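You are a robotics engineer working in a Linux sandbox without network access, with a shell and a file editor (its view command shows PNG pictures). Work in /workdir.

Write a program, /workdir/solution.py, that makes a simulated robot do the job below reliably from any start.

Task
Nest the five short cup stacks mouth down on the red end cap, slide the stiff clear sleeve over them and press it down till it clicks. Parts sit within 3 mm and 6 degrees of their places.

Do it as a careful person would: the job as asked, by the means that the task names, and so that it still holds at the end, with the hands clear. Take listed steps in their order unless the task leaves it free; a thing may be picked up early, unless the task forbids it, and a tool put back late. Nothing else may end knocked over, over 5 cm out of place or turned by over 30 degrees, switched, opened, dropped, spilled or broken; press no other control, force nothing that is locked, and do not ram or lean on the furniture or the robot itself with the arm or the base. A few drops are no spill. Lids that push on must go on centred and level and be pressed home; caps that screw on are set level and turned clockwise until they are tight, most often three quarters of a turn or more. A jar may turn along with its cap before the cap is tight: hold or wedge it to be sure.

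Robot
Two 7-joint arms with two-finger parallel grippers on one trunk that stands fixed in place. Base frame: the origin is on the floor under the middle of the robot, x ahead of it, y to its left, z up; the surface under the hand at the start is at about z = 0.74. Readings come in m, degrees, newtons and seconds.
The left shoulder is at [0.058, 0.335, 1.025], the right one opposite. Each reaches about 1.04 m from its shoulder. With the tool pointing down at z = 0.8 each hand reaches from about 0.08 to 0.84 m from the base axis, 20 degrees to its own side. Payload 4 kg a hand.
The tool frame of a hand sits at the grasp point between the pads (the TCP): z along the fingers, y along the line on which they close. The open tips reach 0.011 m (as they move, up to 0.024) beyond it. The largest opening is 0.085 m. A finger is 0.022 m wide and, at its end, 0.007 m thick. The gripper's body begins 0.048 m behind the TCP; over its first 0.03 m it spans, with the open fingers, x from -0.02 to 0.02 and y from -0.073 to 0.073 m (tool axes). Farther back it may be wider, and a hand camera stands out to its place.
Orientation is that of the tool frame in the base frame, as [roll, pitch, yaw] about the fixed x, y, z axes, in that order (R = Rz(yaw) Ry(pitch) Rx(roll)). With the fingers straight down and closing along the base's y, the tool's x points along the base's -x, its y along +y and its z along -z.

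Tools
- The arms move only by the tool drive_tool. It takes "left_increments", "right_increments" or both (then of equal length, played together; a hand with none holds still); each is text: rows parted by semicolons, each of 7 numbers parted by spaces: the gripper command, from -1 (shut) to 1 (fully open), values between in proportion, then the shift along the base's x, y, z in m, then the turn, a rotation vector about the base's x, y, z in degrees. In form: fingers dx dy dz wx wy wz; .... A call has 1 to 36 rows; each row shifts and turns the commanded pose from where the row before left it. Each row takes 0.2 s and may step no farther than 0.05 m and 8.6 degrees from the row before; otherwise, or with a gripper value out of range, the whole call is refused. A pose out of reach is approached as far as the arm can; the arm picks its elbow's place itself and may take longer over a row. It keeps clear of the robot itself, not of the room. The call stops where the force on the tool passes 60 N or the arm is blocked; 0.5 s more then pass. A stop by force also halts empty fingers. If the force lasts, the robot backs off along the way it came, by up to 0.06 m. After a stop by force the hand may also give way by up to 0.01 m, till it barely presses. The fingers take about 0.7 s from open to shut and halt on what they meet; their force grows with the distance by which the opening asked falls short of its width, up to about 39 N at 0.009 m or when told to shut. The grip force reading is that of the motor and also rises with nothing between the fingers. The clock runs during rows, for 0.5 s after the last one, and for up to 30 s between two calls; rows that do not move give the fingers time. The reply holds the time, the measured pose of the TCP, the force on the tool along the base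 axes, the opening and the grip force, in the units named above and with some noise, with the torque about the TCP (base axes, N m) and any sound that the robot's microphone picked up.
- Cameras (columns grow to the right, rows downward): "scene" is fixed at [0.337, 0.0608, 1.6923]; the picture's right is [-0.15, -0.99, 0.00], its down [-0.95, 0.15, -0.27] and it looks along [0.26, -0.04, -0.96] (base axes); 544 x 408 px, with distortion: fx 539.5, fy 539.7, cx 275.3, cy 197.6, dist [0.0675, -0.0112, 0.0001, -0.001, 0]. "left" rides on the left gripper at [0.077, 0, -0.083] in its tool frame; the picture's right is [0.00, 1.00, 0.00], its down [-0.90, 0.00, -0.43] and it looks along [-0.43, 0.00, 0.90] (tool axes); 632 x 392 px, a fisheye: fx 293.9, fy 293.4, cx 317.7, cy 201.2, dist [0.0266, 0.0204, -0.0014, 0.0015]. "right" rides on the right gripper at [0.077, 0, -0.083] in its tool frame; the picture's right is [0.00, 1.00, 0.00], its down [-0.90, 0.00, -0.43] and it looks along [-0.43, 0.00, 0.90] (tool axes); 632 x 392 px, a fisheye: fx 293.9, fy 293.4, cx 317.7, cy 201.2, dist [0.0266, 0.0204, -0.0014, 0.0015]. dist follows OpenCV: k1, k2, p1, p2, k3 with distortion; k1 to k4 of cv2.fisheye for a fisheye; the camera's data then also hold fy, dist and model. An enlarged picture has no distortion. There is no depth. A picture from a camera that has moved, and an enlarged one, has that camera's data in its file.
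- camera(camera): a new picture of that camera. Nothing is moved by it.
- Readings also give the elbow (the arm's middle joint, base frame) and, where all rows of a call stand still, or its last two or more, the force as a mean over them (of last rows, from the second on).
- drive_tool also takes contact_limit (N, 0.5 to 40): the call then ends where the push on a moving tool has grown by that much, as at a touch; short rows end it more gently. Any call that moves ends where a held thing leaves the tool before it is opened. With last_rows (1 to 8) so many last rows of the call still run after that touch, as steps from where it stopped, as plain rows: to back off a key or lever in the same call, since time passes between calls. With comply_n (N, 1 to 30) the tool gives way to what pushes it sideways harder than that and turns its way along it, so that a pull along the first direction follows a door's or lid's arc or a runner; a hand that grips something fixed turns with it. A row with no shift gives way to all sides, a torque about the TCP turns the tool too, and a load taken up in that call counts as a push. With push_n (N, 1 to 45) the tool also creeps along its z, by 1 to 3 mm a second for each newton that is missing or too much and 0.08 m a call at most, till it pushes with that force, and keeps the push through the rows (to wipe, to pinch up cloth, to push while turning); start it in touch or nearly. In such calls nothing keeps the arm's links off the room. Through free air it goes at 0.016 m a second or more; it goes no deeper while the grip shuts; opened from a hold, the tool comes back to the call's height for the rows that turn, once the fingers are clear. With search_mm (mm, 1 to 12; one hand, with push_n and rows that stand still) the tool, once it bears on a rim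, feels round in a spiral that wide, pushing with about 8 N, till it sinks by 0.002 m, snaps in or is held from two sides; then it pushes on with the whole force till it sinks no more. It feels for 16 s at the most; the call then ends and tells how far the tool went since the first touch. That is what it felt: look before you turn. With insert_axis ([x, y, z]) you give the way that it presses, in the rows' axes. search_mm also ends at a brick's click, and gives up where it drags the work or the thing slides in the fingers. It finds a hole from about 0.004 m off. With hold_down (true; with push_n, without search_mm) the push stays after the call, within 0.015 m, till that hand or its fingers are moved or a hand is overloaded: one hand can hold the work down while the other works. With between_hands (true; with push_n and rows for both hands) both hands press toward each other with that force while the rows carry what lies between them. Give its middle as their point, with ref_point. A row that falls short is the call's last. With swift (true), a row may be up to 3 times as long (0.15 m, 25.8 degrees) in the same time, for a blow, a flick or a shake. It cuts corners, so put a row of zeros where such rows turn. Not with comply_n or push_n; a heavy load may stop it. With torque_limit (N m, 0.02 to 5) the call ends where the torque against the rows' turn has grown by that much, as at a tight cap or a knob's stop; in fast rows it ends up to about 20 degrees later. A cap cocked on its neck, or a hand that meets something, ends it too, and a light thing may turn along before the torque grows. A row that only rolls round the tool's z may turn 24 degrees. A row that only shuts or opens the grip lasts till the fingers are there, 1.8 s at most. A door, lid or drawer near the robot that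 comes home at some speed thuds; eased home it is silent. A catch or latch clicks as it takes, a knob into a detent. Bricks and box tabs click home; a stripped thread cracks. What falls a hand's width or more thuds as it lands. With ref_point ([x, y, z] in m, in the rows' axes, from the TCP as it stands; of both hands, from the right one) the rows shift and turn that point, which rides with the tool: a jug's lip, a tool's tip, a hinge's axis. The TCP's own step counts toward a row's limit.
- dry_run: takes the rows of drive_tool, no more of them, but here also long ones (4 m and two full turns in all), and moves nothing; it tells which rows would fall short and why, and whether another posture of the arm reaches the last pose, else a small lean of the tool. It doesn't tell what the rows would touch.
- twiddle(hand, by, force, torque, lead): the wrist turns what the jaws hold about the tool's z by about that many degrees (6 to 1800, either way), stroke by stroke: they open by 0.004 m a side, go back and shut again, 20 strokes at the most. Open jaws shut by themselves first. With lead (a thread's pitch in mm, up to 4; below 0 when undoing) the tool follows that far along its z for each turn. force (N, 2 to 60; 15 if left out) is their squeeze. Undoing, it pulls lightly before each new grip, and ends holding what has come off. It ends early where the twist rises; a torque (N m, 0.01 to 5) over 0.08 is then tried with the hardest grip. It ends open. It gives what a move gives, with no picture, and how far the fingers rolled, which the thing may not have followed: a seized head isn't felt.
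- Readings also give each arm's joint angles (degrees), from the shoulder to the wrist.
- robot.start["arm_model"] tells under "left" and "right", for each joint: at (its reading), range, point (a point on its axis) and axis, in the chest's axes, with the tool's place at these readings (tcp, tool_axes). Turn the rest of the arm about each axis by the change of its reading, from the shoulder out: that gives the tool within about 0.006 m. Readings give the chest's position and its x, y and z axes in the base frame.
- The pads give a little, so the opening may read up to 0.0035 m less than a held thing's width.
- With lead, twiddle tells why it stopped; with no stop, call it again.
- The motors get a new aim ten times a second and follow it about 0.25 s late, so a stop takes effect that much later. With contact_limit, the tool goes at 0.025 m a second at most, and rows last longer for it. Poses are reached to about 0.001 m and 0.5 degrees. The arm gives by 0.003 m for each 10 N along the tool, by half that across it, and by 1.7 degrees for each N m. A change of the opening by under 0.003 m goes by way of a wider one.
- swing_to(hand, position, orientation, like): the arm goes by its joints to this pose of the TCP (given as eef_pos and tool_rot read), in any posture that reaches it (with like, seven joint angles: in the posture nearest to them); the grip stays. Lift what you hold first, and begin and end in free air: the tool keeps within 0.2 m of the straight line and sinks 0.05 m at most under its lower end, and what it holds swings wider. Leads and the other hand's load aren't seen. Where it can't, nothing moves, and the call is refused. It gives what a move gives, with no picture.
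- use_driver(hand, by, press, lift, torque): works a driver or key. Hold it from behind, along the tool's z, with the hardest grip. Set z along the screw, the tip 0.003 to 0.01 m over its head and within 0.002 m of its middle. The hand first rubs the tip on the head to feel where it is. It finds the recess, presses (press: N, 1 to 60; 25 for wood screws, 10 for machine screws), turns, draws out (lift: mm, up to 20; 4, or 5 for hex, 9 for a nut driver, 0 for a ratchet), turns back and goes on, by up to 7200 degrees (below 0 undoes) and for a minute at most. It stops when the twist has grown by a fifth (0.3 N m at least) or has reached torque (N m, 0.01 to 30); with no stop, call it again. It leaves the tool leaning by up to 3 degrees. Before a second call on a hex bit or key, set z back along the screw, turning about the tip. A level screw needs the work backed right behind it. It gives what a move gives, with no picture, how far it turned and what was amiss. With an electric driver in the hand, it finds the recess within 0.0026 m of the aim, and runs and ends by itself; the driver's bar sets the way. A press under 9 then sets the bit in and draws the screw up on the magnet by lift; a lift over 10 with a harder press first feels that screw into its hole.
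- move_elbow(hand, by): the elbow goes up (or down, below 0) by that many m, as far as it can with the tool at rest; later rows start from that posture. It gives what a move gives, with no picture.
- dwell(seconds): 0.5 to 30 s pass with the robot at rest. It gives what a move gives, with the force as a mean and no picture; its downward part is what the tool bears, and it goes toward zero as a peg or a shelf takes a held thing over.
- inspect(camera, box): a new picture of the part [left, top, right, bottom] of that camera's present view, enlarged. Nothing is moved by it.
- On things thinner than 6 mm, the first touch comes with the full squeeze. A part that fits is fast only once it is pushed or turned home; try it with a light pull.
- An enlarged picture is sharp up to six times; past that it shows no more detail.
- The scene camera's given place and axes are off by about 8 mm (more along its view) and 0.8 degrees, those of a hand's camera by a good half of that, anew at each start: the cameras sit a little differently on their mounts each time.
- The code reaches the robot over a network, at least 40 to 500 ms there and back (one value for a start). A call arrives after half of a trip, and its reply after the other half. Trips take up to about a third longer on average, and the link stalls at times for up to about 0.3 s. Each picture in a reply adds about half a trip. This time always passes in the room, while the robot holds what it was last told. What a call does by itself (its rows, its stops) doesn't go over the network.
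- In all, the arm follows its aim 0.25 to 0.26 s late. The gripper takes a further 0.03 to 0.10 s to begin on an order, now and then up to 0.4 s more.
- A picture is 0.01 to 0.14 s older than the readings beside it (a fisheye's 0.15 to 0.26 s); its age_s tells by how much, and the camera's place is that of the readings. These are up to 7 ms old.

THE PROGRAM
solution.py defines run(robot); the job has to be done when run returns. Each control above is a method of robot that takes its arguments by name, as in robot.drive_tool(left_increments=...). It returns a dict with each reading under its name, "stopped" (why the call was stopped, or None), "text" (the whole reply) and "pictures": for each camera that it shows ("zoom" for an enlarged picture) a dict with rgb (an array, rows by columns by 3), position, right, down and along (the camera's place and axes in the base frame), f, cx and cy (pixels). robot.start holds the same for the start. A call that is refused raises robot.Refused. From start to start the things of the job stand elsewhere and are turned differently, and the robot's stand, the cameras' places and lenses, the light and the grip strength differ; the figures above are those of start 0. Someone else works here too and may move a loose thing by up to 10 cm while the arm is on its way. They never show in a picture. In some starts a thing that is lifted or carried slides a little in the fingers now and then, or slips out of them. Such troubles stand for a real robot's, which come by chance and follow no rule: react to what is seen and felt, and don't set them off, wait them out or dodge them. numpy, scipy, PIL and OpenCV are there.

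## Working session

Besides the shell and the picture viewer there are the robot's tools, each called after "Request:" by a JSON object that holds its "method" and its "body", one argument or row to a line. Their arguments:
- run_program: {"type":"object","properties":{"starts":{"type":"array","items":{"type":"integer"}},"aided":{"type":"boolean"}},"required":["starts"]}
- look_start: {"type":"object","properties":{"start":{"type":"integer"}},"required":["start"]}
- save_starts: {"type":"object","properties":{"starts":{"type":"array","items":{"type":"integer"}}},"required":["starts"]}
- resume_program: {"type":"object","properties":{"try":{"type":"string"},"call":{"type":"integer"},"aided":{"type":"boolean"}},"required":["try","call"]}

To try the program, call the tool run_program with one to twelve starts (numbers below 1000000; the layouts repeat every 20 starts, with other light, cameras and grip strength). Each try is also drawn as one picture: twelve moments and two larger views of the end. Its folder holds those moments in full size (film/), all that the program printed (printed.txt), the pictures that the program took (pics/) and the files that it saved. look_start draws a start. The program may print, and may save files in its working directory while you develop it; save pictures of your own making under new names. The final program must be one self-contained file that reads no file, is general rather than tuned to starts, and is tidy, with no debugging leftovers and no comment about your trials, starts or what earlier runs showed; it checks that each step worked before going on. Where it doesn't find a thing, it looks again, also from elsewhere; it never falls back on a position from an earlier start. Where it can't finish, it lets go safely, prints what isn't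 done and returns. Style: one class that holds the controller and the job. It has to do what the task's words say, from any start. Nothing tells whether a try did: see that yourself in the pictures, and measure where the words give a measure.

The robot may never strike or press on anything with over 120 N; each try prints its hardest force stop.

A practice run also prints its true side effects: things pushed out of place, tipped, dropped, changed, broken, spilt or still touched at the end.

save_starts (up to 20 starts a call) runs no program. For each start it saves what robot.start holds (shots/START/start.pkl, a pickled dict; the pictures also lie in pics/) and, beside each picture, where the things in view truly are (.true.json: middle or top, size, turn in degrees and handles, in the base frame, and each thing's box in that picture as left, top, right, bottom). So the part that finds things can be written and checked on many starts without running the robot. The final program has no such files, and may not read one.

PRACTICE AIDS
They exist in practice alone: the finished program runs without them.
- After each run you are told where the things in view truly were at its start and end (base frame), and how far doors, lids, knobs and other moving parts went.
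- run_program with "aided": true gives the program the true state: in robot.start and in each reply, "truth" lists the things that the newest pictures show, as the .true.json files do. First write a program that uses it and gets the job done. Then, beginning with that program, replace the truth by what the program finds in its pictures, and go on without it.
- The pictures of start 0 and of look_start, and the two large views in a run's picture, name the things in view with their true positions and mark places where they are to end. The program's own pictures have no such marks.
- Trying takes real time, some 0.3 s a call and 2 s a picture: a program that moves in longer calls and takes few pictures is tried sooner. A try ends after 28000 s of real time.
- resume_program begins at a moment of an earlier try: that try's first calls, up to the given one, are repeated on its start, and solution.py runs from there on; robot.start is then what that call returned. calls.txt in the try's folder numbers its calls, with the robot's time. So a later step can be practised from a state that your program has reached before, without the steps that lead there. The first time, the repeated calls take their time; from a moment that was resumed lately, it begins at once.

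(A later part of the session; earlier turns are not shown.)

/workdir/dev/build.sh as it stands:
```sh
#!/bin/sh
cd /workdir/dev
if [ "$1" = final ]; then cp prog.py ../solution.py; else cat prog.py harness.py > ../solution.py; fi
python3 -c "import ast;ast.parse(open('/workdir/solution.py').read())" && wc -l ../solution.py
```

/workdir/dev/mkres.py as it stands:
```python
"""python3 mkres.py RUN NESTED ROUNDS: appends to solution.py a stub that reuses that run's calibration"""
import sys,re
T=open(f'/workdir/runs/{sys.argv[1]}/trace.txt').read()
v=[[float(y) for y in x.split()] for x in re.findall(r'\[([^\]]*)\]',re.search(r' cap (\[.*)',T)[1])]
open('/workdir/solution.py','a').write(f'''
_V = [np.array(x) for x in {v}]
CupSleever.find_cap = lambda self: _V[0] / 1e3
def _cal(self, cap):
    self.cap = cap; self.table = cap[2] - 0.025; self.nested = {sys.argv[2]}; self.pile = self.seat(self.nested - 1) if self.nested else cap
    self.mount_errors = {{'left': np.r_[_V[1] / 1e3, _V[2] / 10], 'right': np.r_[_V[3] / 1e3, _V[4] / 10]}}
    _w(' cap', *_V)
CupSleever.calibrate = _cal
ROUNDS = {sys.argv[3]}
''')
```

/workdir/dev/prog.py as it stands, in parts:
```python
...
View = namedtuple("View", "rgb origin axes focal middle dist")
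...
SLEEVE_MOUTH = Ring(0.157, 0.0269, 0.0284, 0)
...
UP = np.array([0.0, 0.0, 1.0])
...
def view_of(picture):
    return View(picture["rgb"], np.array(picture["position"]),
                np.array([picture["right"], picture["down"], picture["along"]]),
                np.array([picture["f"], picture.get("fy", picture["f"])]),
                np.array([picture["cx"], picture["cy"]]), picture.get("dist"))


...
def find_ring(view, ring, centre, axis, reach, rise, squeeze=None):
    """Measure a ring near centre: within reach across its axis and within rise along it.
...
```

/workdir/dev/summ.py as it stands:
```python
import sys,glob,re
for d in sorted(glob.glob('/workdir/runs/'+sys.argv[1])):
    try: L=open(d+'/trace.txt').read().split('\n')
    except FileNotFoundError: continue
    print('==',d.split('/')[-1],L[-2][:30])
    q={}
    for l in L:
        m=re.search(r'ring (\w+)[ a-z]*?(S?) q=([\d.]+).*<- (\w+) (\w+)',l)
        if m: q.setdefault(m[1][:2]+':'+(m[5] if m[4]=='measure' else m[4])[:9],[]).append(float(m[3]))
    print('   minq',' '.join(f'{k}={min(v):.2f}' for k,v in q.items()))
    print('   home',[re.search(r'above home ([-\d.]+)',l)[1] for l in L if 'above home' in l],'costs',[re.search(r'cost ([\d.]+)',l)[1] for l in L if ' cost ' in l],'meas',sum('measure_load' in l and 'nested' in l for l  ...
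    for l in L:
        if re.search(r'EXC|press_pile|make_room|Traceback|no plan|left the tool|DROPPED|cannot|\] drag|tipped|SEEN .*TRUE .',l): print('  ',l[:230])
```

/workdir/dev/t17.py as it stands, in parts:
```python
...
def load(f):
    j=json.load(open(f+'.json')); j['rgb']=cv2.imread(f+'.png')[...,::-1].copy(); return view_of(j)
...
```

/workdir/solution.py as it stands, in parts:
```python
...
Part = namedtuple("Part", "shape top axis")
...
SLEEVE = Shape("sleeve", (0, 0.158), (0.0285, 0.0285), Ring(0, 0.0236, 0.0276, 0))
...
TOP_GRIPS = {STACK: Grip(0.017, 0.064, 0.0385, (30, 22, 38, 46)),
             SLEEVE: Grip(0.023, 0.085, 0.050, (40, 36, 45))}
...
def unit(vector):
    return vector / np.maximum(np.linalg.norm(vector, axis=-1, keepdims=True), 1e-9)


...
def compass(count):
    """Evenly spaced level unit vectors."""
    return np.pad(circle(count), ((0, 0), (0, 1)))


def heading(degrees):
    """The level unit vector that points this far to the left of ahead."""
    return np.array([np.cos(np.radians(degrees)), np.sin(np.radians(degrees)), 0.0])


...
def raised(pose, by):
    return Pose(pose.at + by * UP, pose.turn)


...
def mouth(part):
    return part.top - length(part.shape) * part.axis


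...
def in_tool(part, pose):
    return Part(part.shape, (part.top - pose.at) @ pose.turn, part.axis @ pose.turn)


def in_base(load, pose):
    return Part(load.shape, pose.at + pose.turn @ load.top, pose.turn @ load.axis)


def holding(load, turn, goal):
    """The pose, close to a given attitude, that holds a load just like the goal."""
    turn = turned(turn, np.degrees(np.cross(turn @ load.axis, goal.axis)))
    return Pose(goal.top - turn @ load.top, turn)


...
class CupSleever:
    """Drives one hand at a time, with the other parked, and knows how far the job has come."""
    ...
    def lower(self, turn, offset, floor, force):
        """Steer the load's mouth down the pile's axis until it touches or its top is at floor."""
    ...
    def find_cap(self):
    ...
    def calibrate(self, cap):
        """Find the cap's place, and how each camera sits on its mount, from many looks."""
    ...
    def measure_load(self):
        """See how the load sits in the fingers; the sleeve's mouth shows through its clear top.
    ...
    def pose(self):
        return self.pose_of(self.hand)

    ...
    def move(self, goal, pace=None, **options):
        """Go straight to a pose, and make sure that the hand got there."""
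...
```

```bash
cd /workdir/dev; python3 summ.py '025*' | cut -c1-250; grep -n -A14 'bring_over_pile.*nested 5' ../runs/025_start332/trace.txt | cut -c1-200 | head -60
```

```text
== 025_start320 [242 395.3] cpu 27.05856488
   minq en:find_cap=0.97 en:calibrate=0.91 fi:straddle=0.74 fi:measure_l=0.59 fi:inspect_p=0.81 cl:straddle=0.69 mo:measure_l=0.74 cl:measure_l=0.57 cl:inspect_p=0.92
   home ['-0.0', '4.7', '1.3', '4.9', '2.1', '-0.2'] costs ['0.9', '0.5', '0.0', '0.2', '0.0', '0.0', '0.2'] meas 6
   [102 165.2]    EXC RuntimeError('a cup stack is no longer where it was')
== 025_start324 [276 425.7] cpu 34.28103522
   minq en:find_cap=0.90 en:calibrate=0.96 fi:straddle=0.78 fi:measure_l=0.69 fi:inspect_p=0.92 cl:straddle=0.65 mo:measure_l=0.90 cl:measure_l=0.58 cl:inspect_p=0.97
   home ['0.3', '2.5', '3.0', '-0.3', '5.9', '0.8'] costs ['0.9', '0.2', '0.2', '0.1', '1.3', '0.2', '0.3', '0.0'] meas 6
   [ 86 138.0]    ! None stopped in row 5 (right hand): the held thing left the tool; the comma [0.6356, -0.009, 0.8821] [0.1, 0.8, 0.4]
   [ 86 138.0]    EXC RuntimeError('the cup stack slipped out of the fingers')
   [191 293.1]    ! None stopped in row 9 (left hand): the held thing left the tool; the comman [0.6332, -0.0104, 0.8016] [0.1, 0.7, -0.4]
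   [191 293.1]    EXC RuntimeError('the cup stack slipped out of the fingers')
== 025_start325 [222 342.5] cpu 21.169791699
   minq en:find_cap=0.92 en:calibrate=0.95 fi:straddle=0.85 fi:measure_l=0.66 fi:inspect_p=0.92 cl:straddle=0.74 mo:measure_l=0.80 cl:measure_l=0.51 cl:inspect_p=0.99
   home ['1.3', '2.0', '0.3', '-0.8', '5.3', '-0.1'] costs ['0.9', '0.8', '0.2', '0.0', '0.2', '0.0'] meas 6
== 025_start326 [229 383.7] cpu 20.268527318
   minq en:find_cap=0.84 en:calibrate=0.95 fi:straddle=0.83 fi:measure_l=0.60 fi:inspect_p=0.92 cl:straddle=0.74 mo:measure_l=0.84 cl:measure_l=0.58 cl:inspect_p=0.98
   home ['2.1', '5.1', '7.8', '3.4', '1.1', '0.8'] costs ['1.0', '0.0', '0.2', '0.1', '0.2', '0.2'] meas 6
   [171 279.8]    ! None stopped in row 4 (left hand): the held thing left the tool; the comman [0.7057, 0.196, 0.7896] [-0.5, -0.4, -0.4]
== 025_start327 [345 595.2] cpu 87.774634335
   minq en:find_cap=0.94 en:calibrate=0.92 en:inspect_p=1.00 fi:straddle=0.75 fi:measure_l=0.60 fi:inspect_p=0.83 cl:straddle=0.72 mo:measure_l=0.98 cl:measure_l=0.63 cl:inspect_p=0.98
   home ['-0.0', '10.9', '3.0', '6.7', '5.5', '0.7'] costs ['0.7', '1.0', '0.0', '0.7', '3.0', '2.9', '0.2', '0.2', '0.2', '0.2'] meas 6
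   [ 54  92.7]    EXC RuntimeError('a cup stack is no longer where it was')
   [134 213.6]    ! thud stopped in row 6 (left hand): the held thing left the tool; the comman [0.6692, 0.035, 0.9076] [0.6, 0.7, 0.6]
   [134 213.6]    EXC RuntimeError('the cup stack slipped out of the fingers')
   [166 268.3]    SEEN c[729 289 762]@-23/-0.1 n=4 TRUE f[0.727, 0.288, 0.763]/98
   [167 296.6]    no plan
   [168 296.6]    tipped [ 9.2 -3.8 -1.3] -> [655.4 284.3 757.5] [ 9.2 -3.8 -1.3] grip 0.0335 z [ 3.3  3.9 -8.6] [ 1.3 -0.5 -9.9] x [ 8.6 -5.   1. ] [ 9.2 -3.8  1.4]
   [168 296.6] drag left nested 2
   [230 410.5]    ! None stopped in row 7 (right hand): the held thing left the tool; the comma [0.5557, -0.0713, 0.8018] [0.1, 0.1, 0.2]
   [230 410.5]    EXC RuntimeError('the cup stack slipped out of the fingers')
== 025_start328 [247 421.1] cpu 25.984566529
   minq en:find_cap=0.95 en:calibrate=0.92 fi:straddle=0.91 fi:measure_l=0.68 fi:inspect_p=0.83 cl:straddle=0.58 mo:measure_l=0.85 cl:measure_l=0.60 cl:inspect_p=0.99
   home ['4.0', '7.8', '4.9', '2.6', '4.6', '0.6'] costs ['1.7', '0.3', '0.3', '0.4', '0.5', '1.5', '0.2'] meas 6
   [158 260.5]    EXC RuntimeError('a cup stack is no longer where it was')
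== 025_start329 [226 392.5] cpu 20.746635449
   minq en:find_cap=0.94 en:calibrate=0.81 fi:straddle=0.73 fi:measure_l=0.59 fi:inspect_p=0.85 cl:straddle=0.72 mo:measure_l=0.88 cl:measure_l=0.59 cl:inspect_p=1.00
   home ['1.8', '24.0', '6.3', '4.7', '6.0', '0.7'] costs ['0.9', '0.2', '0.2', '0.2', '0.0', '0.2'] meas 6
   [168 288.1]    ! None stopped in row 4 (left hand): the held thing left the tool; the comman [0.579, 0.2277, 0.7895] [0.0, -0.2, 0.7]
== 025_start330 [212 405.8] cpu 21.480985853
   minq en:find_cap=0.97 en:calibrate=0.97 fi:straddle=0.84 fi:measure_l=0.65 fi:inspect_p=0.89 cl:straddle=0.56 mo:measure_l=0.85 cl:measure_l=0.53 cl:inspect_p=0.98
   home ['0.4', '5.1', '7.8', '4.7', '4.6', '0.9'] costs ['0.8', '0.6', '0.0', '0.0', '0.0', '0.2'] meas 6
== 025_start331 [302 498.0] cpu 35.35614060600
   minq en:find_cap=1.00 en:calibrate=0.87 fi:straddle=0.82 fi:measure_l=0.68 fi:inspect_p=0.90 cl:straddle=0.72 mo:measure_l=0.76 cl:measure_l=0.46 cl:inspect_p=0.99
   home ['1.2', '6.4', '0.9', '0.8', '5.1', '1.9'] costs ['6.6', '7.3', '7.1', '10.3', '6.6', '1.7', '0.5', '0.0'] meas 9
   [ 94 176.9]    ! thud stopped in row 7 (left hand): the held thing left the tool; the comman [0.53, 0.1478, 0.8332] [0.1, -0.9, 0.1]
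   [ 94 176.9]    EXC RuntimeError('the cup stack slipped out of the fingers')
   [119 223.3]    EXC RuntimeError('a cup stack is no longer where it was')
== 025_start332 [317 551.4] cpu 44.478050939
   minq en:find_cap=0.98 en:calibrate=0.95 fi:straddle=0.85 fi:measure_l=0.65 fi:inspect_p=0.90 cl:straddle=0.70 mo:measure_l=0.65 cl:measure_l=0.29 cl:inspect_p=0.97
   home ['5.7', '6.2', '24.5', '4.2', '4.3', '0.6'] costs ['0.7', '0.2', '0.2', '0.1', '0.2', '0.3', '0.2', '0.2', '0.2'] meas 7
   [135 230.0]    ! None stopped in row 10 (left hand): the held thing left the tool; the comma [0.7183, 0.1214, 0.802] [0.6, -1.2, -0.1]
   [135 230.0]    EXC RuntimeError('the cup stack slipped out of the fingers')
   [191 323.0]    ! None stopped in row 4 (left hand): the held thing left the tool; the comman [0.6332, 0.3162, 0.7896] [0.4, -0.7, 0.5]
   [193 328.1]    ! None stopped in row 11 (left hand): the held thing left the tool; the comma [0.6842, 0.093, 0.8013] [-0.4, -0.1, -0.1]
   [193 328.1]    EXC RuntimeError('the cup stack slipped out of the fingers')
   [254 436.1]    EXC RuntimeError('the sleeve is not where it should be in the fingers')
== 025_start333 [220 423.3] cpu 19.7553572
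   minq en:find_cap=0.90 en:calibrate=0.92 fi:straddle=0.88 fi:measure_l=0.62 fi:inspect_p=0.76 cl:straddle=0.79 mo:measure_l=0.93 cl:measure_l=0.72 cl:inspect_p=0.99
   home ['0.3', '4.4', '3.6', '4.4', '4.4', '0.2'] costs ['0.9', '0.2', '0.2', '0.2', '0.2', '0.2'] meas 6
== 025_start334 [319 554.8] cpu 34.56494170899
   minq en:find_cap=0.90 en:calibrate=0.95 fi:straddle=0.85 fi:measure_l=0.62 fi:inspect_p=0.88 cl:straddle=0.76 mo:measure_l=0.78 cl:measure_l=0.57 cl:inspect_p=0.99
   home ['0.6', '0.8', '0.1', '-0.5', '0.1', '-0.3'] costs ['1.0', '0.0', '0.0', '0.6', '0.4', '0.7', '0.6', '0.0'] meas 13
   [138 244.8]    ! None stopped in row 1 (left hand): the held thing left the tool; the comman [0.6851, 0.0389, 0.9278] [-0.2, -0.9, 0.3]
   [138 244.8]    EXC RuntimeError('the cup stack slipped out of the fingers')
   [199 354.5]    ! thud stopped in row 7 (left hand): the held thing left the tool; the comman [0.7213, 0.0452, 0.9479] [0.4, -0.7, -0.3]
   [199 354.5]    EXC RuntimeError('the cup stack slipped out of the fingers')
188:[249 429.5] bring_over_pile right nested 5
189-[252 436.1] measure_load right nested 5
190-[253 436.1]    ring mouth    q=0.65 d=[-0.5 -3.9 -9.2]  <- measure_load g
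191-[254 436.1]    ring clear    q=0.29 d=[-3.8 -7.8  0. ] err [ 4.7 -1.4  4.4] tilt 6 <- measure_load g
192-[254 436.1]    EXC RuntimeError('the sleeve is not where it should be in the fingers')
193-[254 436.1] back_off right nested 5
194-[254 436.1] put_down right nested 5
195-[258 443.6]    ! None stopped in row 4 (right hand): the force on the tool changed by as muc [0.7201, -0.126, 0.8849] [0.4, -0.1, 0.2]
196-[264 454.1] work right nested 5
197-[264 454.1] inspect_pile right nested 5
198-[266 458.0]    ring five     q=0.95 d=[-1.7 -1.8 -8.3] err [ 0.  -0.4 -1.5] tilt 0 <- inspect_pile g
199-[266 458.0]    nested 5 sleeved False pile-cap [ -1.7  -1.8 137.7]
200-[266 458.0] survey right nested 5
201-[279 476.1]    cand cup stack 0.26 [830.  74. 806.] [0. 0. 1.]
202-[279 476.1]    cand cup stack 0.20 [832. 181. 806.] [0. 0. 1.]
--
219:[291 503.8] bring_over_pile right nested 5
220-[293 508.0] measure_load right nested 5
221-[294 508.0]    ring mouth    q=0.93 d=[-4.2 -2.3  0.3]  <- measure_load g
222-[295 508.0]    ring clear    q=0.56 d=[ 0.9 -0.3 -0. ] err [ 2.5 -0.2 -2. ] tilt 2 <- measure_load g
223-[295 508.0]    axis [ 1.9  0.3 57.3]
224-[295 508.0] feel_way_down right nested 5
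225-[311 541.4]    ! snap  [0.72, -0.014, 0.8861] [-0.4, 0.3, 3.2]
226-[311 541.4]    True above home 0.6 width 0.0564 force 30.7 joints [25.2, 44.0, -0.5, 88.4, 2.8, 5.4, -2.1]
227-[314 546.0] inspect_pile right nested 5
228-[316 547.0]    ring clear    q=0.97 d=[ 0.1 -0.4 -7.3] err [-0.2 -0.  -0.5] tilt 0 <- inspect_pile g
229-[316 547.0]    nested 5 sleeved True pile-cap [  0.1  -0.4 145.7]
230-[317 551.4] cpu 44.478050939
```

```bash
cd /workdir/dev; for r in 334 331; do grep -n -E 'feel_way_down|measure_load g|    ! None stopped|above home|inspect_pile g|pile-cap| cap \[' ../runs/025_start$r/trace.txt | cut -c1-170 | sed 's/stopped in row//; s/the force on the tool changed by as muc//' | head -48; done
```

```text
21:[ 38  74.3]    cap [720.2 -64.8 764.3] [ 4.6  1.2 -2.8] [-0. -3. -4.] [3.6 6.  3. ] [2. 1. 5.]
45:[ 65 122.9]    ring five   S q=0.62 d=[ 0.4 -0.6  0. ] err [ 0.3 -0.3  0.1] tilt 0 <- measure_load g
47:[ 65 122.9] feel_way_down right nested 0
48:[ 69 131.0]    ! None  6 (right hand):  [0.7209, -0.0639, 0.8018] [0.2, -0.2, 1.2]
49:[ 69 131.0]    True above home 0.6 width 0.0417 force 7.8 joints [12.7, 53.2, -16.4, 80.8, 34.7, 20.3, -27.1]
51:[ 74 137.3]    ring five     q=0.88 d=[-0.1 -0.1 -8.7] err [ 0.1 -0.9 -1.4] tilt 0 <- inspect_pile g
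52:[ 74 137.3]    nested 1 sleeved False pile-cap [-0.1 -0.1 53.3]
61:[ 87 157.4]    ring five   S q=0.75 d=[ 0.6 -1.6  0. ] err [ 0.6 -1.  -0.7] tilt 0 <- measure_load g
63:[ 87 157.4] feel_way_down right nested 1
64:[ 94 172.0]    ! None  7 (right hand):  [0.7193, -0.063, 0.8242] [1.0, -0.4, 0.6]
65:[ 94 172.0]    True above home 0.8 width 0.0423 force 8.4 joints [11.3, 51.4, -19.3, 80.8, 36.8, 22.9, -28.3]
67:[ 99 178.5]    ring five     q=0.98 d=[-0.5  0.5 -8.4] err [-0.3 -0.3 -1.1] tilt 0 <- inspect_pile g
68:[ 99 178.5]    nested 2 sleeved False pile-cap [-0.5  0.5 74.6]
77:[112 198.3]    ring five   S q=0.65 d=[-0.1 -0.8 -0. ] err [-0.  -0.9 -0.1] tilt 0 <- measure_load g
79:[112 198.3] feel_way_down right nested 2
80:[119 213.1]    ! None  7 (right hand):  [0.7203, -0.0639, 0.8436] [0.6, 0.5, 0.5]
81:[119 213.1]    True above home 0.1 width 0.0422 force 8.2 joints [11.6, 49.6, -18.7, 80.1, 33.4, 24.8, -25.5]
83:[124 219.2]    ring five     q=0.99 d=[-0.   0.3 -8.5] err [ 0.2 -0.5 -1.2] tilt 0 <- inspect_pile g
84:[124 219.2]    nested 3 sleeved False pile-cap [-0.   0.3 95.5]
93:[138 244.8]    ! None  1 (left hand): the held thing left the tool; the comman [0.6851, 0.0389, 0.9278] [-0.2, -0.9, 0.3]
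99:[144 257.4]    ring five     q=0.90 d=[-0.2  0.7 -8.7] err [-0.  -0.1 -1.4] tilt 0 <- inspect_pile g
100:[144 257.4]    nested 3 sleeved False pile-cap [-0.2  0.7 95.3]
125:[171 303.0]    ring five   S q=0.64 d=[ 0.6 -1.2  0. ] err [ 1.1 -0.4 -0.1] tilt 1 <- measure_load g
127:[171 303.0] feel_way_down right nested 3
128:[178 317.6]    True above home -0.5 width 0.0419 force 9.0 joints [8.7, 48.9, -24.5, 79.4, 39.1, 28.3, -29.3]
130:[183 323.5]    ring five     q=0.97 d=[-0.3  0.1 -8.3] err [ 0.9 -0.8 -1. ] tilt 0 <- inspect_pile g
131:[183 323.5]    nested 4 sleeved False pile-cap [ -0.3   0.1 116.7]
146:[205 367.1]    ring five     q=0.91 d=[-0.5  0.8 -8.3] err [ 0.7 -0.  -1. ] tilt 0 <- inspect_pile g
147:[205 367.1]    nested 4 sleeved False pile-cap [ -0.5   0.8 116.7]
171:[232 413.2]    ring five   S q=0.67 d=[ 0.1 -0.7  0. ] err [ 0.7 -1.  -1.3] tilt 0 <- measure_load g
173:[232 413.2] feel_way_down right nested 4
174:[239 428.0]    ! None  7 (right hand):  [0.7197, -0.0639, 0.886] [0.8, -0.7, 1.5]
175:[239 428.0]    True above home 0.1 width 0.0425 force 10.3 joints [16.3, 44.8, -9.9, 78.9, 14.6, 27.1, -10.6]
177:[244 434.1]    ring five     q=0.98 d=[-0.8  0.4 -8.2] err [ 0.4 -0.5 -0.9] tilt 0 <- inspect_pile g
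178:[244 434.1]    nested 5 sleeved False pile-cap [ -0.8   0.4 137.8]
182:[246 436.3]    ring five     q=0.91 d=[-0.9 -0.1 -8. ] err [ 0.3 -0.9 -0.7] tilt 0 <- inspect_pile g
183:[246 436.3]    nested 5 sleeved False pile-cap [ -0.9  -0.1 138. ]
190:[260 457.6]    ring mouth    q=0.78 d=[-0.7 -0.1  0.4]  <- measure_load g
191:[261 457.6]    ring clear    q=0.60 d=[-0.1 -0.9  0. ] err [ 1.3 -0.7 -1. ] tilt 0 <- measure_load g
193:[261 457.6] feel_way_down right nested 5
194:[269 475.7]    ! None  8 (right hand):  [0.7207, -0.0638, 0.9867] [0.8, 1.2, 1.4]
196:[271 477.3]    ring clear    q=0.62 d=[1.1 0.6 0. ] err [ 2.8  0.4 -3. ] tilt 1 <- measure_load g
198:[273 481.1]    ! None  7 (right hand):  [0.7208, -0.0638, 0.9879] [-0.4, -0.1, 0.5]
200:[275 482.7]    ring clear    q=0.57 d=[-0.  -0.3 -0. ] err [ 1.9  0.2 -2.3] tilt 1 <- measure_load g
202:[278 487.9]    ! None  4 (right hand):  [0.7196, -0.0638, 0.9877] [-0.4, 0.2, 0.0]
204:[280 489.5]    ring clear    q=0.62 d=[ 0.   0.3 -0. ] err [ 3.   0.8 -2.5] tilt 2 <- measure_load g
206:[283 494.8]    ! None  4 (right hand):  [0.7181, -0.0633, 0.9879] [-0.2, -0.6, 0.0]
208:[285 496.3]    ring clear    q=0.61 d=[-0.1  0.1 -0. ] err [ 2.3  0.9 -2.7] tilt 2 <- measure_load g
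21:[ 39  79.0]    cap [619.5  84.6 763.3] [ 2.5 -0.5  8.2] [ 0. -2. -0.] [-4.7  3.2  9.8] [ 3. -5.  6.]
45:[ 68 123.3]    ring five   S q=0.90 d=[ 1.1 -0.2  0. ] err [ 0.1 -0.3 -1. ] tilt 0 <- measure_load g
47:[ 68 123.3] feel_way_down left nested 0
48:[ 72 130.5]    ! None  7 (left hand): h [0.6196, 0.0853, 0.8016] [1.3, -0.9, 0.6]
49:[ 72 130.5]    True above home 1.2 width 0.041 force 9.3 joints [10.9, 55.1, 4.2, 73.6, 139.5, -59.0, -65.6]
51:[ 77 136.2]    ring five     q=0.94 d=[ 0.1  0.4 -8.3] err [-0.4  0.  -2. ] tilt 0 <- inspect_pile g
52:[ 77 136.2]    nested 1 sleeved False pile-cap [ 0.1  0.4 53.7]
68:[101 192.1]    ring five     q=0.93 d=[-0.1 -0.1 -8.3] err [-0.6 -0.5 -2. ] tilt 0 <- inspect_pile g
69:[101 192.1]    nested 1 sleeved False pile-cap [-0.1 -0.1 53.7]
92:[125 233.6]    ring five     q=0.93 d=[-0.2 -0.  -8.4] err [-0.7 -0.4 -2. ] tilt 0 <- inspect_pile g
93:[125 233.6]    nested 1 sleeved False pile-cap [-0.2 -0.  53.6]
120:[155 280.9]    ring five   S q=0.90 d=[ 0.9  0.3 -0. ] err [ 0.1 -0.7 -1. ] tilt 0 <- measure_load g
122:[155 280.9] feel_way_down left nested 1
123:[162 293.4]    ! None  5 (left hand): h [0.6179, 0.0841, 0.828] [1.1, -0.1, 0.2]
124:[162 293.4]    True above home 6.4 width 0.0414 force 10.6 joints [9.3, 52.8, 1.0, 73.1, -36.5, 60.0, 111.1]
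126:[167 298.8]    ring five     q=0.94 d=[-0.3  1.4 -8.1] err [ 0.2  1.1 -1.7] tilt 0 <- inspect_pile g
127:[167 298.8]    nested 2 sleeved False pile-cap [-0.3  1.4 74.9]
136:[181 320.8]    ring five   S q=0.92 d=[-0.4 -0.   0. ] err [ 0.2 -1.  -0.3] tilt 0 <- measure_load g
138:[181 320.8] feel_way_down left nested 2
139:[188 333.8]    ! None  7 (left hand): h [0.6184, 0.0847, 0.8433] [-0.7, -0.2, 0.2]
140:[188 333.8]    True above home 0.9 width 0.0417 force 9.0 joints [-13.3, 60.5, -40.0, 72.1, -4.9, 54.3, 92.7]
142:[193 339.3]    ring five     q=0.94 d=[-0.4  1.4 -8. ] err [ 0.1 -0.  -1.7] tilt 0 <- inspect_pile g
143:[193 339.3]    nested 3 sleeved False pile-cap [-0.4  1.4 96. ]
152:[207 360.1]    ring five   S q=0.68 d=[ 0.1 -1.7 -0. ] err [-0.3 -1.5 -1.4] tilt 1 <- measure_load g
154:[207 360.1] feel_way_down left nested 3
155:[214 373.6]    True above home 0.8 width 0.0423 force 14.8 joints [45.9, 41.2, 26.4, 90.3, -8.7, 32.9, -27.7]
157:[219 379.0]    ring five     q=0.99 d=[-1.3  0.2 -7.4] err [-1.8 -1.2 -1.1] tilt 0 <- inspect_pile g
158:[219 379.0]    nested 4 sleeved False pile-cap [ -1.3   0.2 117.6]
167:[235 401.2]    ring five   S q=0.72 d=[-0.  -0.8 -0. ] err [-0.1 -0.8 -1.5] tilt 0 <- measure_load g
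169:[235 401.2] feel_way_down left nested 4
170:[242 413.8]    ! None  5 (left hand): h [0.6196, 0.0844, 0.8895] [-0.6, -0.5, -0.1]
171:[242 413.8]    True above home 5.1 width 0.0416 force 10.0 joints [58.2, 40.8, 41.1, 96.2, -18.3, 26.4, -21.7]
173:[247 418.7]    ring five     q=0.98 d=[-1.1 -0.9 -7.6] err [-0.7 -1.3 -1.3] tilt 0 <- inspect_pile g
174:[247 418.7]    nested 5 sleeved False pile-cap [ -1.1  -0.9 138.4]
178:[249 421.1]    ring five     q=0.90 d=[-0.6 -1.1 -7.6] err [-0.1 -1.5 -1.3] tilt 0 <- inspect_pile g
179:[249 421.1]    nested 5 sleeved False pile-cap [ -0.6  -1.1 138.4]
186:[264 439.0]    ring mouth    q=0.76 d=[-1.4  0.3  2.3]  <- measure_load g
187:[265 439.0]    ring clear    q=0.55 d=[-0.8 -0.  -0. ] err [ 0.6 -0.6 -0.1] tilt 0 <- measure_load g
189:[265 439.0] feel_way_down left nested 5
190:[273 454.6]    ! None  5 (left hand): h [0.6201, 0.0853, 0.9883] [0.3, 0.0, 2.9]
192:[275 455.9]    ring clear    q=0.46 d=[-2.9  1.6  0. ] err [-3.7  1.  -1.3] tilt 3 <- measure_load g
194:[277 459.4]    ! None  6 (left hand): h [0.6243, 0.0819, 0.9891] [-0.1, -0.1, 0.2]
196:[279 460.8]    ring clear    q=0.50 d=[ 0.4 -0.5 -0. ] err [-2.8  1.  -1. ] tilt 2 <- measure_load g
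198:[282 465.5]    ! None  5 (left hand): h [0.6241, 0.0839, 0.9863] [-0.4, 0.3, 1.7]
200:[284 466.9]    ring clear    q=0.50 d=[ 0.7 -0.1  0. ] err [-0.7 -0.1 -0.6] tilt 1 <- measure_load g
203:[295 488.2]    True above home 1.9 width 0.0559 force 22.3 joints [20.7, 33.4, -3.4, 110.1, -20.8, -3.2, 22.4]
205:[301 494.6]    ring clear    q=0.99 d=[ 0.8 -0.3 -7.6] err [ 0.3 -0.7 -1.3] tilt 0 <- inspect_pile g
206:[301 494.6]    nested 5 sleeved True pile-cap [  0.8  -0.3 145.4]
```

```bash
cd /workdir/dev; sed -n 184,240p ../runs/025_start334/trace.txt | cut -c1-150 | sed 's/stopped in row//; s/the force on the tool changed by as muc//' | grep -v 'measure_load right'; python3 - <<'EOF'
import pickle,numpy as np
np.set_printoptions(precision=1,suppress=True,linewidth=200)
L=pickle.load(open('/workdir/runs/025_start334/log.pkl','rb'))
for i in range(258,305):
    n,k,o=L[i]
    if n=='inspect':
        T=[t for t in o['truth'] if 'clear' in t['name'] or 'five' in t['name']]
        print(i,[(t['name'][0],np.round(np.array(t['centre'])*1e3,1).tolist(),t['tilt']) for t in T if t['centre'][2]>0.86])
        if i==260: print(T[-1])
    elif n=='drive_tool': print(i,np.array(o['right_eef_pos'])*1e3,o['right_tool_rot'],o['right_ft_force'],o['right_wrist_torque'])
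EOF
```

```text
[246 436.3] pick right nested 5
[250 440.2]    ring clear    q=0.94 d=[-1.7 -0.8  0.5] err [ 0.5 -1.  -0.2] tilt 0 <- measure straddle
[253 446.3]    ring clear    q=0.76 d=[ 0.4  0.3 -2. ] err [ 0.9 -0.7 -2.1] tilt 0 <- measure straddle
[256 451.7]    width 0.0564 force 17.1 joints [4.8, 39.8, -3.1, 96.5, 13.1, 3.7, -11.6]
[256 451.7] bring_over_pile right nested 5
[260 457.6]    ring mouth    q=0.78 d=[-0.7 -0.1  0.4]  <- measure_load g
[261 457.6]    ring clear    q=0.60 d=[-0.1 -0.9  0. ] err [ 1.3 -0.7 -1. ] tilt 0 <- measure_load g
[261 457.6]    axis [ 0.3  0.1 57.3]
[261 457.6] feel_way_down right nested 5
[269 475.7]    ! None  8 (right hand):  [0.7207, -0.0638, 0.9867] [0.8, 1.2, 1.4]
[271 477.3]    ring clear    q=0.62 d=[1.1 0.6 0. ] err [ 2.8  0.4 -3. ] tilt 1 <- measure_load g
[271 477.3]    axis [-0.6 -0.3 57.3]
[273 481.1]    ! None  7 (right hand):  [0.7208, -0.0638, 0.9879] [-0.4, -0.1, 0.5]
[275 482.7]    ring clear    q=0.57 d=[-0.  -0.3 -0. ] err [ 1.9  0.2 -2.3] tilt 1 <- measure_load g
[275 482.7]    axis [-0.6 -0.1 57.3]
[278 487.9]    ! None  4 (right hand):  [0.7196, -0.0638, 0.9877] [-0.4, 0.2, 0.0]
[280 489.5]    ring clear    q=0.62 d=[ 0.   0.3 -0. ] err [ 3.   0.8 -2.5] tilt 2 <- measure_load g
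[280 489.5]    axis [ 0.2  0.3 57.3]
[283 494.8]    ! None  4 (right hand):  [0.7181, -0.0633, 0.9879] [-0.2, -0.6, 0.0]
[285 496.3]    ring clear    q=0.61 d=[-0.1  0.1 -0. ] err [ 2.3  0.9 -2.7] tilt 2 <- measure_load g
[285 496.3]    axis [-0.2 -0.1 57.3]
[288 501.5]    ! None  3 (right hand):  [0.7185, -0.0636, 0.9876] [0.1, 0.5, 0.3]
[290 503.1]    ring clear    q=0.61 d=[ 0.1 -0.   0. ] err [ 2.5  0.4 -2.3] tilt 1 <- measure_load g
[290 503.1]    axis [-0.2  0.2 57.3]
[293 508.8]    ! None  6 (right hand):  [0.7201, -0.064, 0.9859] [0.9, 0.5, 2.4]
[295 510.4]    ring clear    q=0.61 d=[-0.4 -0.4  0. ] err [ 2.7  0.1 -2.9] tilt 2 <- measure_load g
[295 510.4]    axis [ 0.3  0.2 57.3]
[305 531.8]    ! None  5 (right hand):  [0.7214, -0.0649, 0.894] [-0.2, 0.3, 1.7]
[307 533.4]    ring clear    q=0.64 d=[-0.1  0.5 -0. ] err [ 2.4  0.7 -2.5] tilt 1 <- measure_load g
[307 533.4]    axis [-0.   0.  57.3]
[310 539.1]    True above home -0.3 width 0.0564 force 17.5 joints [17.6, 42.7, -6.2, 90.5, 24.6, 7.2, -21.9]
[311 541.2]    ! snap  [0.7229, -0.0642, 0.8846] [-0.7, 1.2, 7.0]
[315 548.2] inspect_pile right nested 5
[317 549.4]    ring clear    q=0.99 d=[ 0.3 -0.9 -7.7] err [ 0.5 -0.8 -0.4] tilt 0 <- inspect_pile g
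[317 549.4]    nested 5 sleeved True pile-cap [  0.3  -0.9 145.3]
[319 554.8] cpu 34.564941708999996
258 [ 720.1 -176.9 1060.4] [-179.4, -40.3, 21.6] [1.1, -0.8, 0.8] [0.01, 0.01, 0.0]
259 [ 721.7  -62.7 1062.5] [-179.9, -39.9, 22.5] [-1.0, 0.3, -0.7] [0.0, 0.02, 0.0]
260 [('f', [719.0, -64.0, 869.0], 0), ('s', [720.0, -63.0, 1008.0], 0)]
{'name': 'stiff clear sleeve', 'centre': [0.72, -0.063, 1.008], 'size': [0.057, 0.057, 0.158], 'yaw': 110.0, 'tilt': 0, 'foot_top_z': [0.929, 1.087]}
261 [('f', [719.0, -64.0, 869.0], 0), ('s', [720.0, -63.0, 1008.0], 0)]
262 [ 719.6  -63.6 1061.1] [-179.8, -39.9, 22.4] [0.7, 0.0, -0.3] [-0.01, -0.02, 0.02]
263 [ 719.   -64.3 1051.3] [179.9, -40.3, 22.5] [-0.1, 0.5, 0.3] [0.01, 0.01, 0.01]
264 [ 719.1  -63.3 1040.7] [179.9, -40.3, 22.6] [0.0, 0.0, -0.5] [0.03, -0.01, 0.03]
265 [ 719.6  -63.5 1028.5] [179.9, -40.3, 22.5] [0.3, 0.5, -0.7] [-0.01, -0.03, -0.03]
266 [ 720.9  -64.4 1016.4] [-179.6, -40.2, 22.3] [-0.5, 0.6, -1.2] [-0.02, 0.0, -0.01]
267 [ 719.8  -63.5 1004.7] [-179.6, -40.2, 22.3] [-0.1, -0.4, 0.1] [0.0, 0.01, 0.0]
268 [719.7 -64.4 993.2] [179.8, -39.9, 22.7] [-0.3, -0.5, -0.4] [0.0, -0.01, -0.02]
269 [720.7 -63.8 986.7] [-179.9, -40.9, 22.4] [0.8, 1.2, 1.4] [0.05, -0.02, -0.01]
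270 [720.5 -64.1 990.5] [-179.9, -40.8, 22.4] [0.9, -1.0, 1.0] [0.01, 0.01, -0.01]
271 [('f', [719.0, -64.0, 869.0], 0), ('s', [718.0, -65.0, 937.0], 1)]
272 [720.5 -63.8 991.4] [-179.6, -40.4, 22.2] [-0.1, 0.3, 0.4] [-0.02, 0.01, 0.01]
273 [720.8 -63.8 987.9] [179.9, -40.8, 22.5] [-0.4, -0.1, 0.5] [0.02, 0.0, -0.01]
274 [721.6 -64.  994.2] [179.9, -40.8, 22.5] [1.0, -0.7, -0.4] [0.03, 0.0, 0.01]
275 [('f', [719.0, -64.0, 869.0], 0), ('s', [720.0, -65.0, 940.0], 1)]
276 [719.5 -62.8 994.1] [-179.8, -40.3, 22.3] [0.0, -0.3, -0.6] [-0.04, -0.02, -0.03]
277 [719.7 -62.8 988.1] [179.9, -40.3, 22.5] [-0.4, 1.0, 3.4] [0.0, -0.09, -0.05]
278 [719.6 -63.8 987.7] [-179.9, -40.6, 22.4] [-0.4, 0.2, 0.0] [0.01, 0.0, 0.04]
279 [719.4 -63.9 994. ] [179.8, -39.9, 22.6] [0.3, 0.0, -0.7] [-0.02, -0.03, 0.01]
280 [('f', [717.0, -65.0, 869.0], 0), ('s', [717.0, -65.0, 940.0], 2)]
281 [718.7 -63.2 993.8] [-179.6, -40.2, 22.7] [0.4, -0.4, -0.5] [0.05, -0.03, -0.02]
282 [718.2 -62.7 987.8] [179.9, -40.5, 22.5] [-0.5, -0.4, 4.1] [0.08, -0.06, -0.02]
283 [718.1 -63.3 987.9] [-179.9, -40.4, 22.4] [-0.2, -0.6, 0.0] [0.03, -0.02, 0.01]
284 [718.  -62.7 993.8] [-179.9, -40.4, 22.4] [-0.5, 0.4, 0.2] [-0.02, 0.02, 0.0]
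285 [('f', [718.0, -65.0, 869.0], 0), ('s', [716.0, -64.0, 940.0], 2)]
286 [717.4 -64.6 993. ] [-179.6, -40.0, 22.2] [0.0, -0.2, 0.9] [0.0, 0.01, -0.03]
287 [718.8 -64.1 988.1] [179.8, -40.1, 22.6] [-0.4, -0.2, 2.7] [0.01, -0.06, 0.0]
288 [718.5 -63.6 987.6] [179.7, -40.3, 22.6] [0.1, 0.5, 0.3] [0.01, -0.01, 0.0]
289 [718.1 -64.3 993.2] [179.7, -40.3, 22.6] [0.1, -0.6, -0.5] [0.01, 0.0, -0.01]
290 [('f', [718.0, -65.0, 869.0], 0), ('s', [716.0, -65.0, 940.0], 1)]
291 [718.  -65.7 994.3] [180.0, -39.9, 22.9] [-0.8, 1.6, 0.5] [0.03, 0.03, 0.02]
292 [719.5 -64.8 985.8] [-179.9, -40.5, 22.5] [0.6, -0.3, 4.0] [0.03, -0.1, 0.02]
293 [720.1 -64.  985.9] [-180.0, -40.7, 22.7] [0.9, 0.5, 2.4] [0.07, -0.09, -0.01]
294 [718.4 -65.2 989.6] [-180.0, -39.8, 22.7] [0.0, -0.4, -0.1] [0.0, 0.0, 0.01]
295 [('f', [717.0, -66.0, 869.0], 0), ('s', [716.0, -66.0, 936.0], 2)]
296 [719.8 -65.4 989.9] [-179.5, -40.1, 22.3] [-0.5, -0.7, 0.0] [0.04, 0.02, -0.01]
297 [721.3 -65.5 980.2] [179.7, -40.3, 22.3] [-0.4, 0.3, 1.0] [0.0, 0.0, -0.02]
298 [720.  -65.  968.1] [179.7, -40.3, 22.8] [-0.3, -0.4, -0.7] [0.01, 0.01, -0.02]
299 [721.4 -65.3 956. ] [-179.4, -40.1, 22.3] [0.5, -0.3, 0.3] [0.02, 0.0, 0.0]
300 [720.1 -65.1 945. ] [-180.0, -40.0, 22.6] [-0.2, -0.1, 0.7] [0.04, -0.06, 0.02]
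301 [720.5 -65.5 932.4] [-179.9, -40.2, 22.6] [0.7, 0.6, 0.6] [0.03, -0.05, 0.02]
302 [720.8 -65.  919.9] [180.0, -40.2, 22.6] [0.8, 0.6, -0.8] [0.02, -0.06, 0.0]
303 [721.6 -65.4 908.8] [180.0, -40.2, 22.6] [1.0, -0.2, -0.7] [0.04, -0.08, -0.02]
304 [721.3 -64.5 896.6] [180.0, -40.2, 22.6] [-0.6, 0.2, -0.7] [0.04, -0.08, -0.03]
```

```bash
cd /workdir/dev; cat > t19.py <<'EOF'
import glob,pickle,time,json
from prog import *
np.set_printoptions(precision=1,suppress=True,linewidth=200)
for d in ('025_start334','025_start331'):
    R=[r for r in pickle.load(open(f'/workdir/runs/{d}/rings.pkl','rb')) if r['name']=='clear' and 'measure_load' in r['by']]
    L=pickle.load(open(f'/workdir/runs/{d}/log.pkl','rb'))
    for r in R:
        o=L[r['n']][2]
        v=View(cv2.imdecode(o['pictures']['zoom']['rgb'],1),*r['view'][1:])
        t=[t for t in o['truth'] if 'clear' in t['name']][0]
        g=r['m']-0.157*r['axis']
        q,m=find_ring(v,SLEEVE_MOUTH,g,r['axis'],0.008,0)
        print(d,r['n'],f'z {g[2]:.3f} q {q:.2f} seen-guess',(m-g)[:2]*1e3,'mid seen - true',((m+r['m'])/2-t['centre'])[:2]*1e3,'mid guess - true',((g+r['m'])/2-t['centre'])[:2]*1e3,t['tilt'])
def load(f):
    j=json.load(open(f+'.json')); j['rgb']=cv2.imread(f+'.png')[...,::-1].copy(); return view_of(j)
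for a in ('228','240','256'):
    v=load('/workdir/runs/024_start320/pics/'+a+'_zoom')
    for dz in (-0.002,0,0.002):
        q,m=find_ring(v,SLEEVE_MOUTH,np.array([0.668,-0.013,v.origin[2]-0.0942-0.157+dz]),UP,0.008,0); print(a,dz,round(q,2),m*1e3)
EOF
python3 t19.py
```

```text
025_start334 261 z 0.929 q 0.48 seen-guess [-0.5  0.6] mid seen - true [ 0.9 -0.9] mid guess - true [ 1.2 -1.2] 0
025_start334 271 z 0.857 q 0.22 seen-guess [-4.7 -5. ] mid seen - true [ 1.3 -1.8] mid guess - true [3.6 0.7] 1
025_start334 275 z 0.861 q 0.18 seen-guess [-2.8  4.9] mid seen - true [1.4 2.8] mid guess - true [2.7 0.4] 1
025_start334 280 z 0.860 q 0.22 seen-guess [-3.7 -6.4] mid seen - true [ 1.  -2.8] mid guess - true [2.8 0.4] 2
025_start334 285 z 0.860 q 0.17 seen-guess [ 0.6 -6.7] mid seen - true [ 2.9 -2.3] mid guess - true [2.6 1. ] 2
025_start334 290 z 0.860 q 0.24 seen-guess [-0.8 -5.2] mid seen - true [ 2.4 -2.5] mid guess - true [2.8 0.1] 1
025_start334 295 z 0.856 q 0.21 seen-guess [ 0.7 -3. ] mid seen - true [ 2.6 -1.7] mid guess - true [ 2.2 -0.2] 2
025_start334 307 z 0.765 q 0.08 seen-guess [-5.9 -1. ] mid seen - true [-0.4  0.2] mid guess - true [2.5 0.7] 1
025_start331 265 z 0.927 q 0.72 seen-guess [-0.7  0.4] mid seen - true [ 0.5 -0.8] mid guess - true [ 0.8 -1. ] 0
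025_start331 275 z 0.861 q 0.28 seen-guess [ 7.3 -2.8] mid seen - true [-0.1 -0.4] mid guess - true [-3.8  1. ] 3
025_start331 279 z 0.862 q 0.33 seen-guess [ 5.9 -2. ] mid seen - true [ 0.1 -0.1] mid guess - true [-2.9  0.9] 2
025_start331 284 z 0.858 q 0.22 seen-guess [ 2.8 -1.4] mid seen - true [ 0.9 -0.8] mid guess - true [-0.5 -0. ] 1
228 -0.002 0.73 [666.4 -13.4 910.9]
228 0 0.85 [666.3 -13.4 912.9]
228 0.002 0.59 [666.3 -13.3 914.9]
240 -0.002 0.39 [667.6 -16.3 847.3]
240 0 0.34 [667.3 -16.2 849.3]
240 0.002 0.58 [668.2 -14.8 851.3]
256 -0.002 0.03 [665.3 -11.9 749.4]
256 0 0.03 [665.7 -12.6 751.4]
256 0.002 0.03 [665.7 -12.6 753.4]
```

```bash
cd /workdir/dev; cat > exp_catch.py <<'EOF'

def _exp(self):
    self.hand = 'right'; self.calibrate(self.find_cap()); self.pile = self.cap + np.array([-0.9, -0.1, 138]) / 1e3
    self.grip = TOP_GRIPS[SLEEVE]; self.opening = self.grip.tight
    self.load = in_tool(Part(SLEEVE, self.pose.at + 0.024 * UP, UP), self.pose); turn = self.pose.turn
    res = {}
    for k in range(6):
        err = 0.003 * heading(20 + 60 * k)
        for name, stride, ratio in VARIANTS:
            self.move(holding(self.load, turn, Part(SLEEVE, self.pile + 0.181 * UP, UP)), pace=0.008)
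            try: self.measure_load()
            except RuntimeError: print('lost'); continue
            self.move(holding(self.load, turn, Part(SLEEVE, self.pile + 0.12 * UP, UP)), pace=0.006)
            for n, offset in enumerate((np.zeros(3), *stride * compass(6), *2 * stride * compass(6))):
                self.lower(turn, offset + err, 0.842 + 0.158, 5)
                if mouth(in_base(self.load, self.pose))[2] < 0.845: break
                self.move(raised(self.pose, 0.006), pace=0.003)
                old = in_base(self.load, self.pose)
                try: self.measure_load()
                except RuntimeError: n = 99; break
                new = in_base(self.load, self.pose)
                self.load = in_tool(new._replace(axis=unit(new.top - mouth(old) - ratio * (new.top - old.top))), self.pose)
            else: n = 13
            res.setdefault(name, []).append(n)
            self.move(raised(self.pose, 0.075), pace=0.008)
    print(res)
CupSleever.run = _exp
VARIANTS = (('now', 0.0013, 1), ('wide', 0.002, 1), ('stay', 0.002, 0), ('pivot', 0.002, -2))
EOF
./build.sh; python3 mkres.py 025_start334 5 3; cat exp_catch.py >> ../solution.py
```

```text
1409 ../solution.py
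```

Request:
{"method": "resume_program", "body": {
  "try": "025_start334",
  "call": 259,
  "aided": true
}}

```text
start 334: the program ran to its end; ended at 519 s after 75 calls; force stops 0; side effects: tube sleeve is still touched; picture: runs/026_start334/film.png
truly, at the start (base frame, m): five-cup stack middle [0.544, -0.025, 0.773], turned -8.0 degrees; five-cup stack middle [0.62, 0.139, 0.773], turned -22.0 degrees; five-cup stack middle [0.64, -0.052, 0.773], turned -98.0 degrees; five-cup stack middle [0.743, 0.249, 0.773], turned -6.0 degrees; five-cup stack middle [0.597, -0.159, 0.773], turned 42.0 degrees; stiff clear sleeve middle [0.739, -0.241, 0.819], turned 95.0 degrees; red scrap tray middle [0.435, 0.44, 0.751], turned -90.0 degrees; red sleeve end cap middle [0.72, -0.065, 0.756], turned -90.0 degrees; brass cone nut middle [0.435, 0.56, 0.861], turned -90.0 degrees; nylon pilot cone middle [0.435, 0.56, 0.835], turned -90.0 degrees; red hose plug middle [0.465, -0.612, 0.748], turned -180.0 degrees; yellow hose plug middle [0.385, -0.602, 0.748], turned -180.0 degrees; new curling die middle [0.435, 0.56, 0.81], turned -90.0 degrees; blue hose plug middle [0.545, -0.607, 0.748], turned -180.0 degrees
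truly, at the end (base frame, m): five-cup stack middle [0.721, -0.064, 0.827], turned -19.0 degrees; five-cup stack middle [0.721, -0.063, 0.848], turned -42.0 degrees; five-cup stack middle [0.72, -0.064, 0.785], turned -86.0 degrees; five-cup stack middle [0.704, 0.06, 0.773], turned -30.0 degrees; five-cup stack middle [0.72, -0.064, 0.806], turned 44.0 degrees; stiff clear sleeve middle [0.718, -0.066, 0.97], turned 110.0 degrees; brass cone nut middle [0.435, 0.56, 0.861], turned -90.0 degrees; nylon pilot cone middle [0.435, 0.56, 0.835], turned -90.0 degrees; new curling die middle [0.435, 0.56, 0.81], turned -90.0 degrees; red sleeve end cap middle [0.72, -0.064, 0.756], turned -89.0 degrees; sleeving leaflet middle [0.915, -0.029, 0.873], turned -90.0 degrees; red scrap tray middle [0.435, 0.44, 0.751], turned -90.0 degrees; worn curling die middle [0.435, 0.665, 0.748], turned -78.0 degrees; curling punch leaflet middle [0.703, 0.6, 0.873], turned -90.0 degrees
lost
lost
lost
lost
lost
lost
lost
lost
lost
lost
lost
lost
lost
lost
lost
lost
lost
lost
lost
lost
lost
lost
lost
lost
{}
```

```bash
cd /workdir/dev; grep -E 'measure_load .* nested 5|pile-cap' ../runs/025_start333/trace.txt | tail -3; grep -E 'width' ../runs/025_start333/trace.txt | tail -1; sed -i 's/np.array(\[-0.9, -0.1, 138\])/np.array([0, 0, 138])/' exp_catch.py; sed -i 's/^    res = {}/    res = {}; self.pile = self.cap + np.array(PILE) \/ 1e3/' exp_catch.py
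```

```text
[183 350.8]    nested 5 sleeved False pile-cap [ -0.2  -0.5 137.3]
[196 374.6] measure_load right nested 5
[219 419.2]    nested 5 sleeved True pile-cap [  0.1   0.3 145.2]
[214 412.5]    True above home 0.2 width 0.0563 force 26.9 joints [17.4, 36.1, -2.0, 104.1, 21.8, 0.0, -20.7]
```

```bash
cd /workdir/dev; echo 'PILE = (-0.2, -0.5, 137.3)' >> exp_catch.py; ./build.sh; python3 mkres.py 025_start333 5 3; cat exp_catch.py >> ../solution.py
```

```text
1409 ../solution.py
```

Request:
{"method": "resume_program", "body": {
  "try": "025_start333",
  "call": 196,
  "aided": true
}}

```text
start 333: the program ran to its end; ended at 1160 s after 480 calls; force stops 0; side effects: tube sleeve is still touched; picture: runs/027_start333/film.png
truly, at the start (base frame, m): five-cup stack middle [0.518, 0.038, 0.773], turned -22.0 degrees; five-cup stack middle [0.654, 0.191, 0.773], turned -160.0 degrees; five-cup stack middle [0.652, 0.023, 0.773], turned 133.0 degrees; five-cup stack middle [0.691, 0.106, 0.773], turned 17.0 degrees; five-cup stack middle [0.583, -0.182, 0.773], turned -56.0 degrees; stiff clear sleeve middle [0.675, -0.349, 0.819], turned 38.0 degrees; red sleeve end cap middle [0.67, -0.115, 0.756], turned -90.0 degrees; blue hose plug middle [0.495, -0.657, 0.748], turned -180.0 degrees; red hose plug middle [0.415, -0.662, 0.748], turned -180.0 degrees; yellow hose plug middle [0.335, -0.652, 0.748], turned -180.0 degrees; sleeving leaflet middle [0.85, -0.104, 0.873], turned -90.0 degrees; red scrap tray middle [0.385, 0.39, 0.751], turned -90.0 degrees
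truly, at the end (base frame, m): five-cup stack middle [0.669, -0.116, 0.827], turned -25.0 degrees; five-cup stack middle [0.668, -0.117, 0.869], turned 171.0 degrees; five-cup stack middle [0.669, -0.116, 0.806], turned 117.0 degrees; five-cup stack middle [0.668, -0.117, 0.848], turned 13.0 degrees; five-cup stack middle [0.669, -0.116, 0.785], turned -56.0 degrees; stiff clear sleeve middle [0.67, -0.117, 0.998], turned 59.0 degrees; brass cone nut middle [0.385, 0.51, 0.861], turned -90.0 degrees; nylon pilot cone middle [0.385, 0.51, 0.835], turned -90.0 degrees; new curling die middle [0.385, 0.51, 0.81], turned -90.0 degrees; sleeving leaflet middle [0.85, -0.104, 0.873], turned -90.0 degrees; red sleeve end cap middle [0.67, -0.115, 0.756], turned -90.0 degrees; red scrap tray middle [0.385, 0.39, 0.751], turned -90.0 degrees; curling punch leaflet middle [0.653, 0.55, 0.873], turned -90.0 degrees; worn curling die middle [0.385, 0.615, 0.748], turned -78.0 degrees
{'now': [3, 99, 7, 13, 2, 0], 'wide': [3, 99, 1, 0, 1, 0], 'stay': [7, 13, 99, 0, 1, 0], 'pivot': [4, 1, 99, 0, 1, 0]}
```

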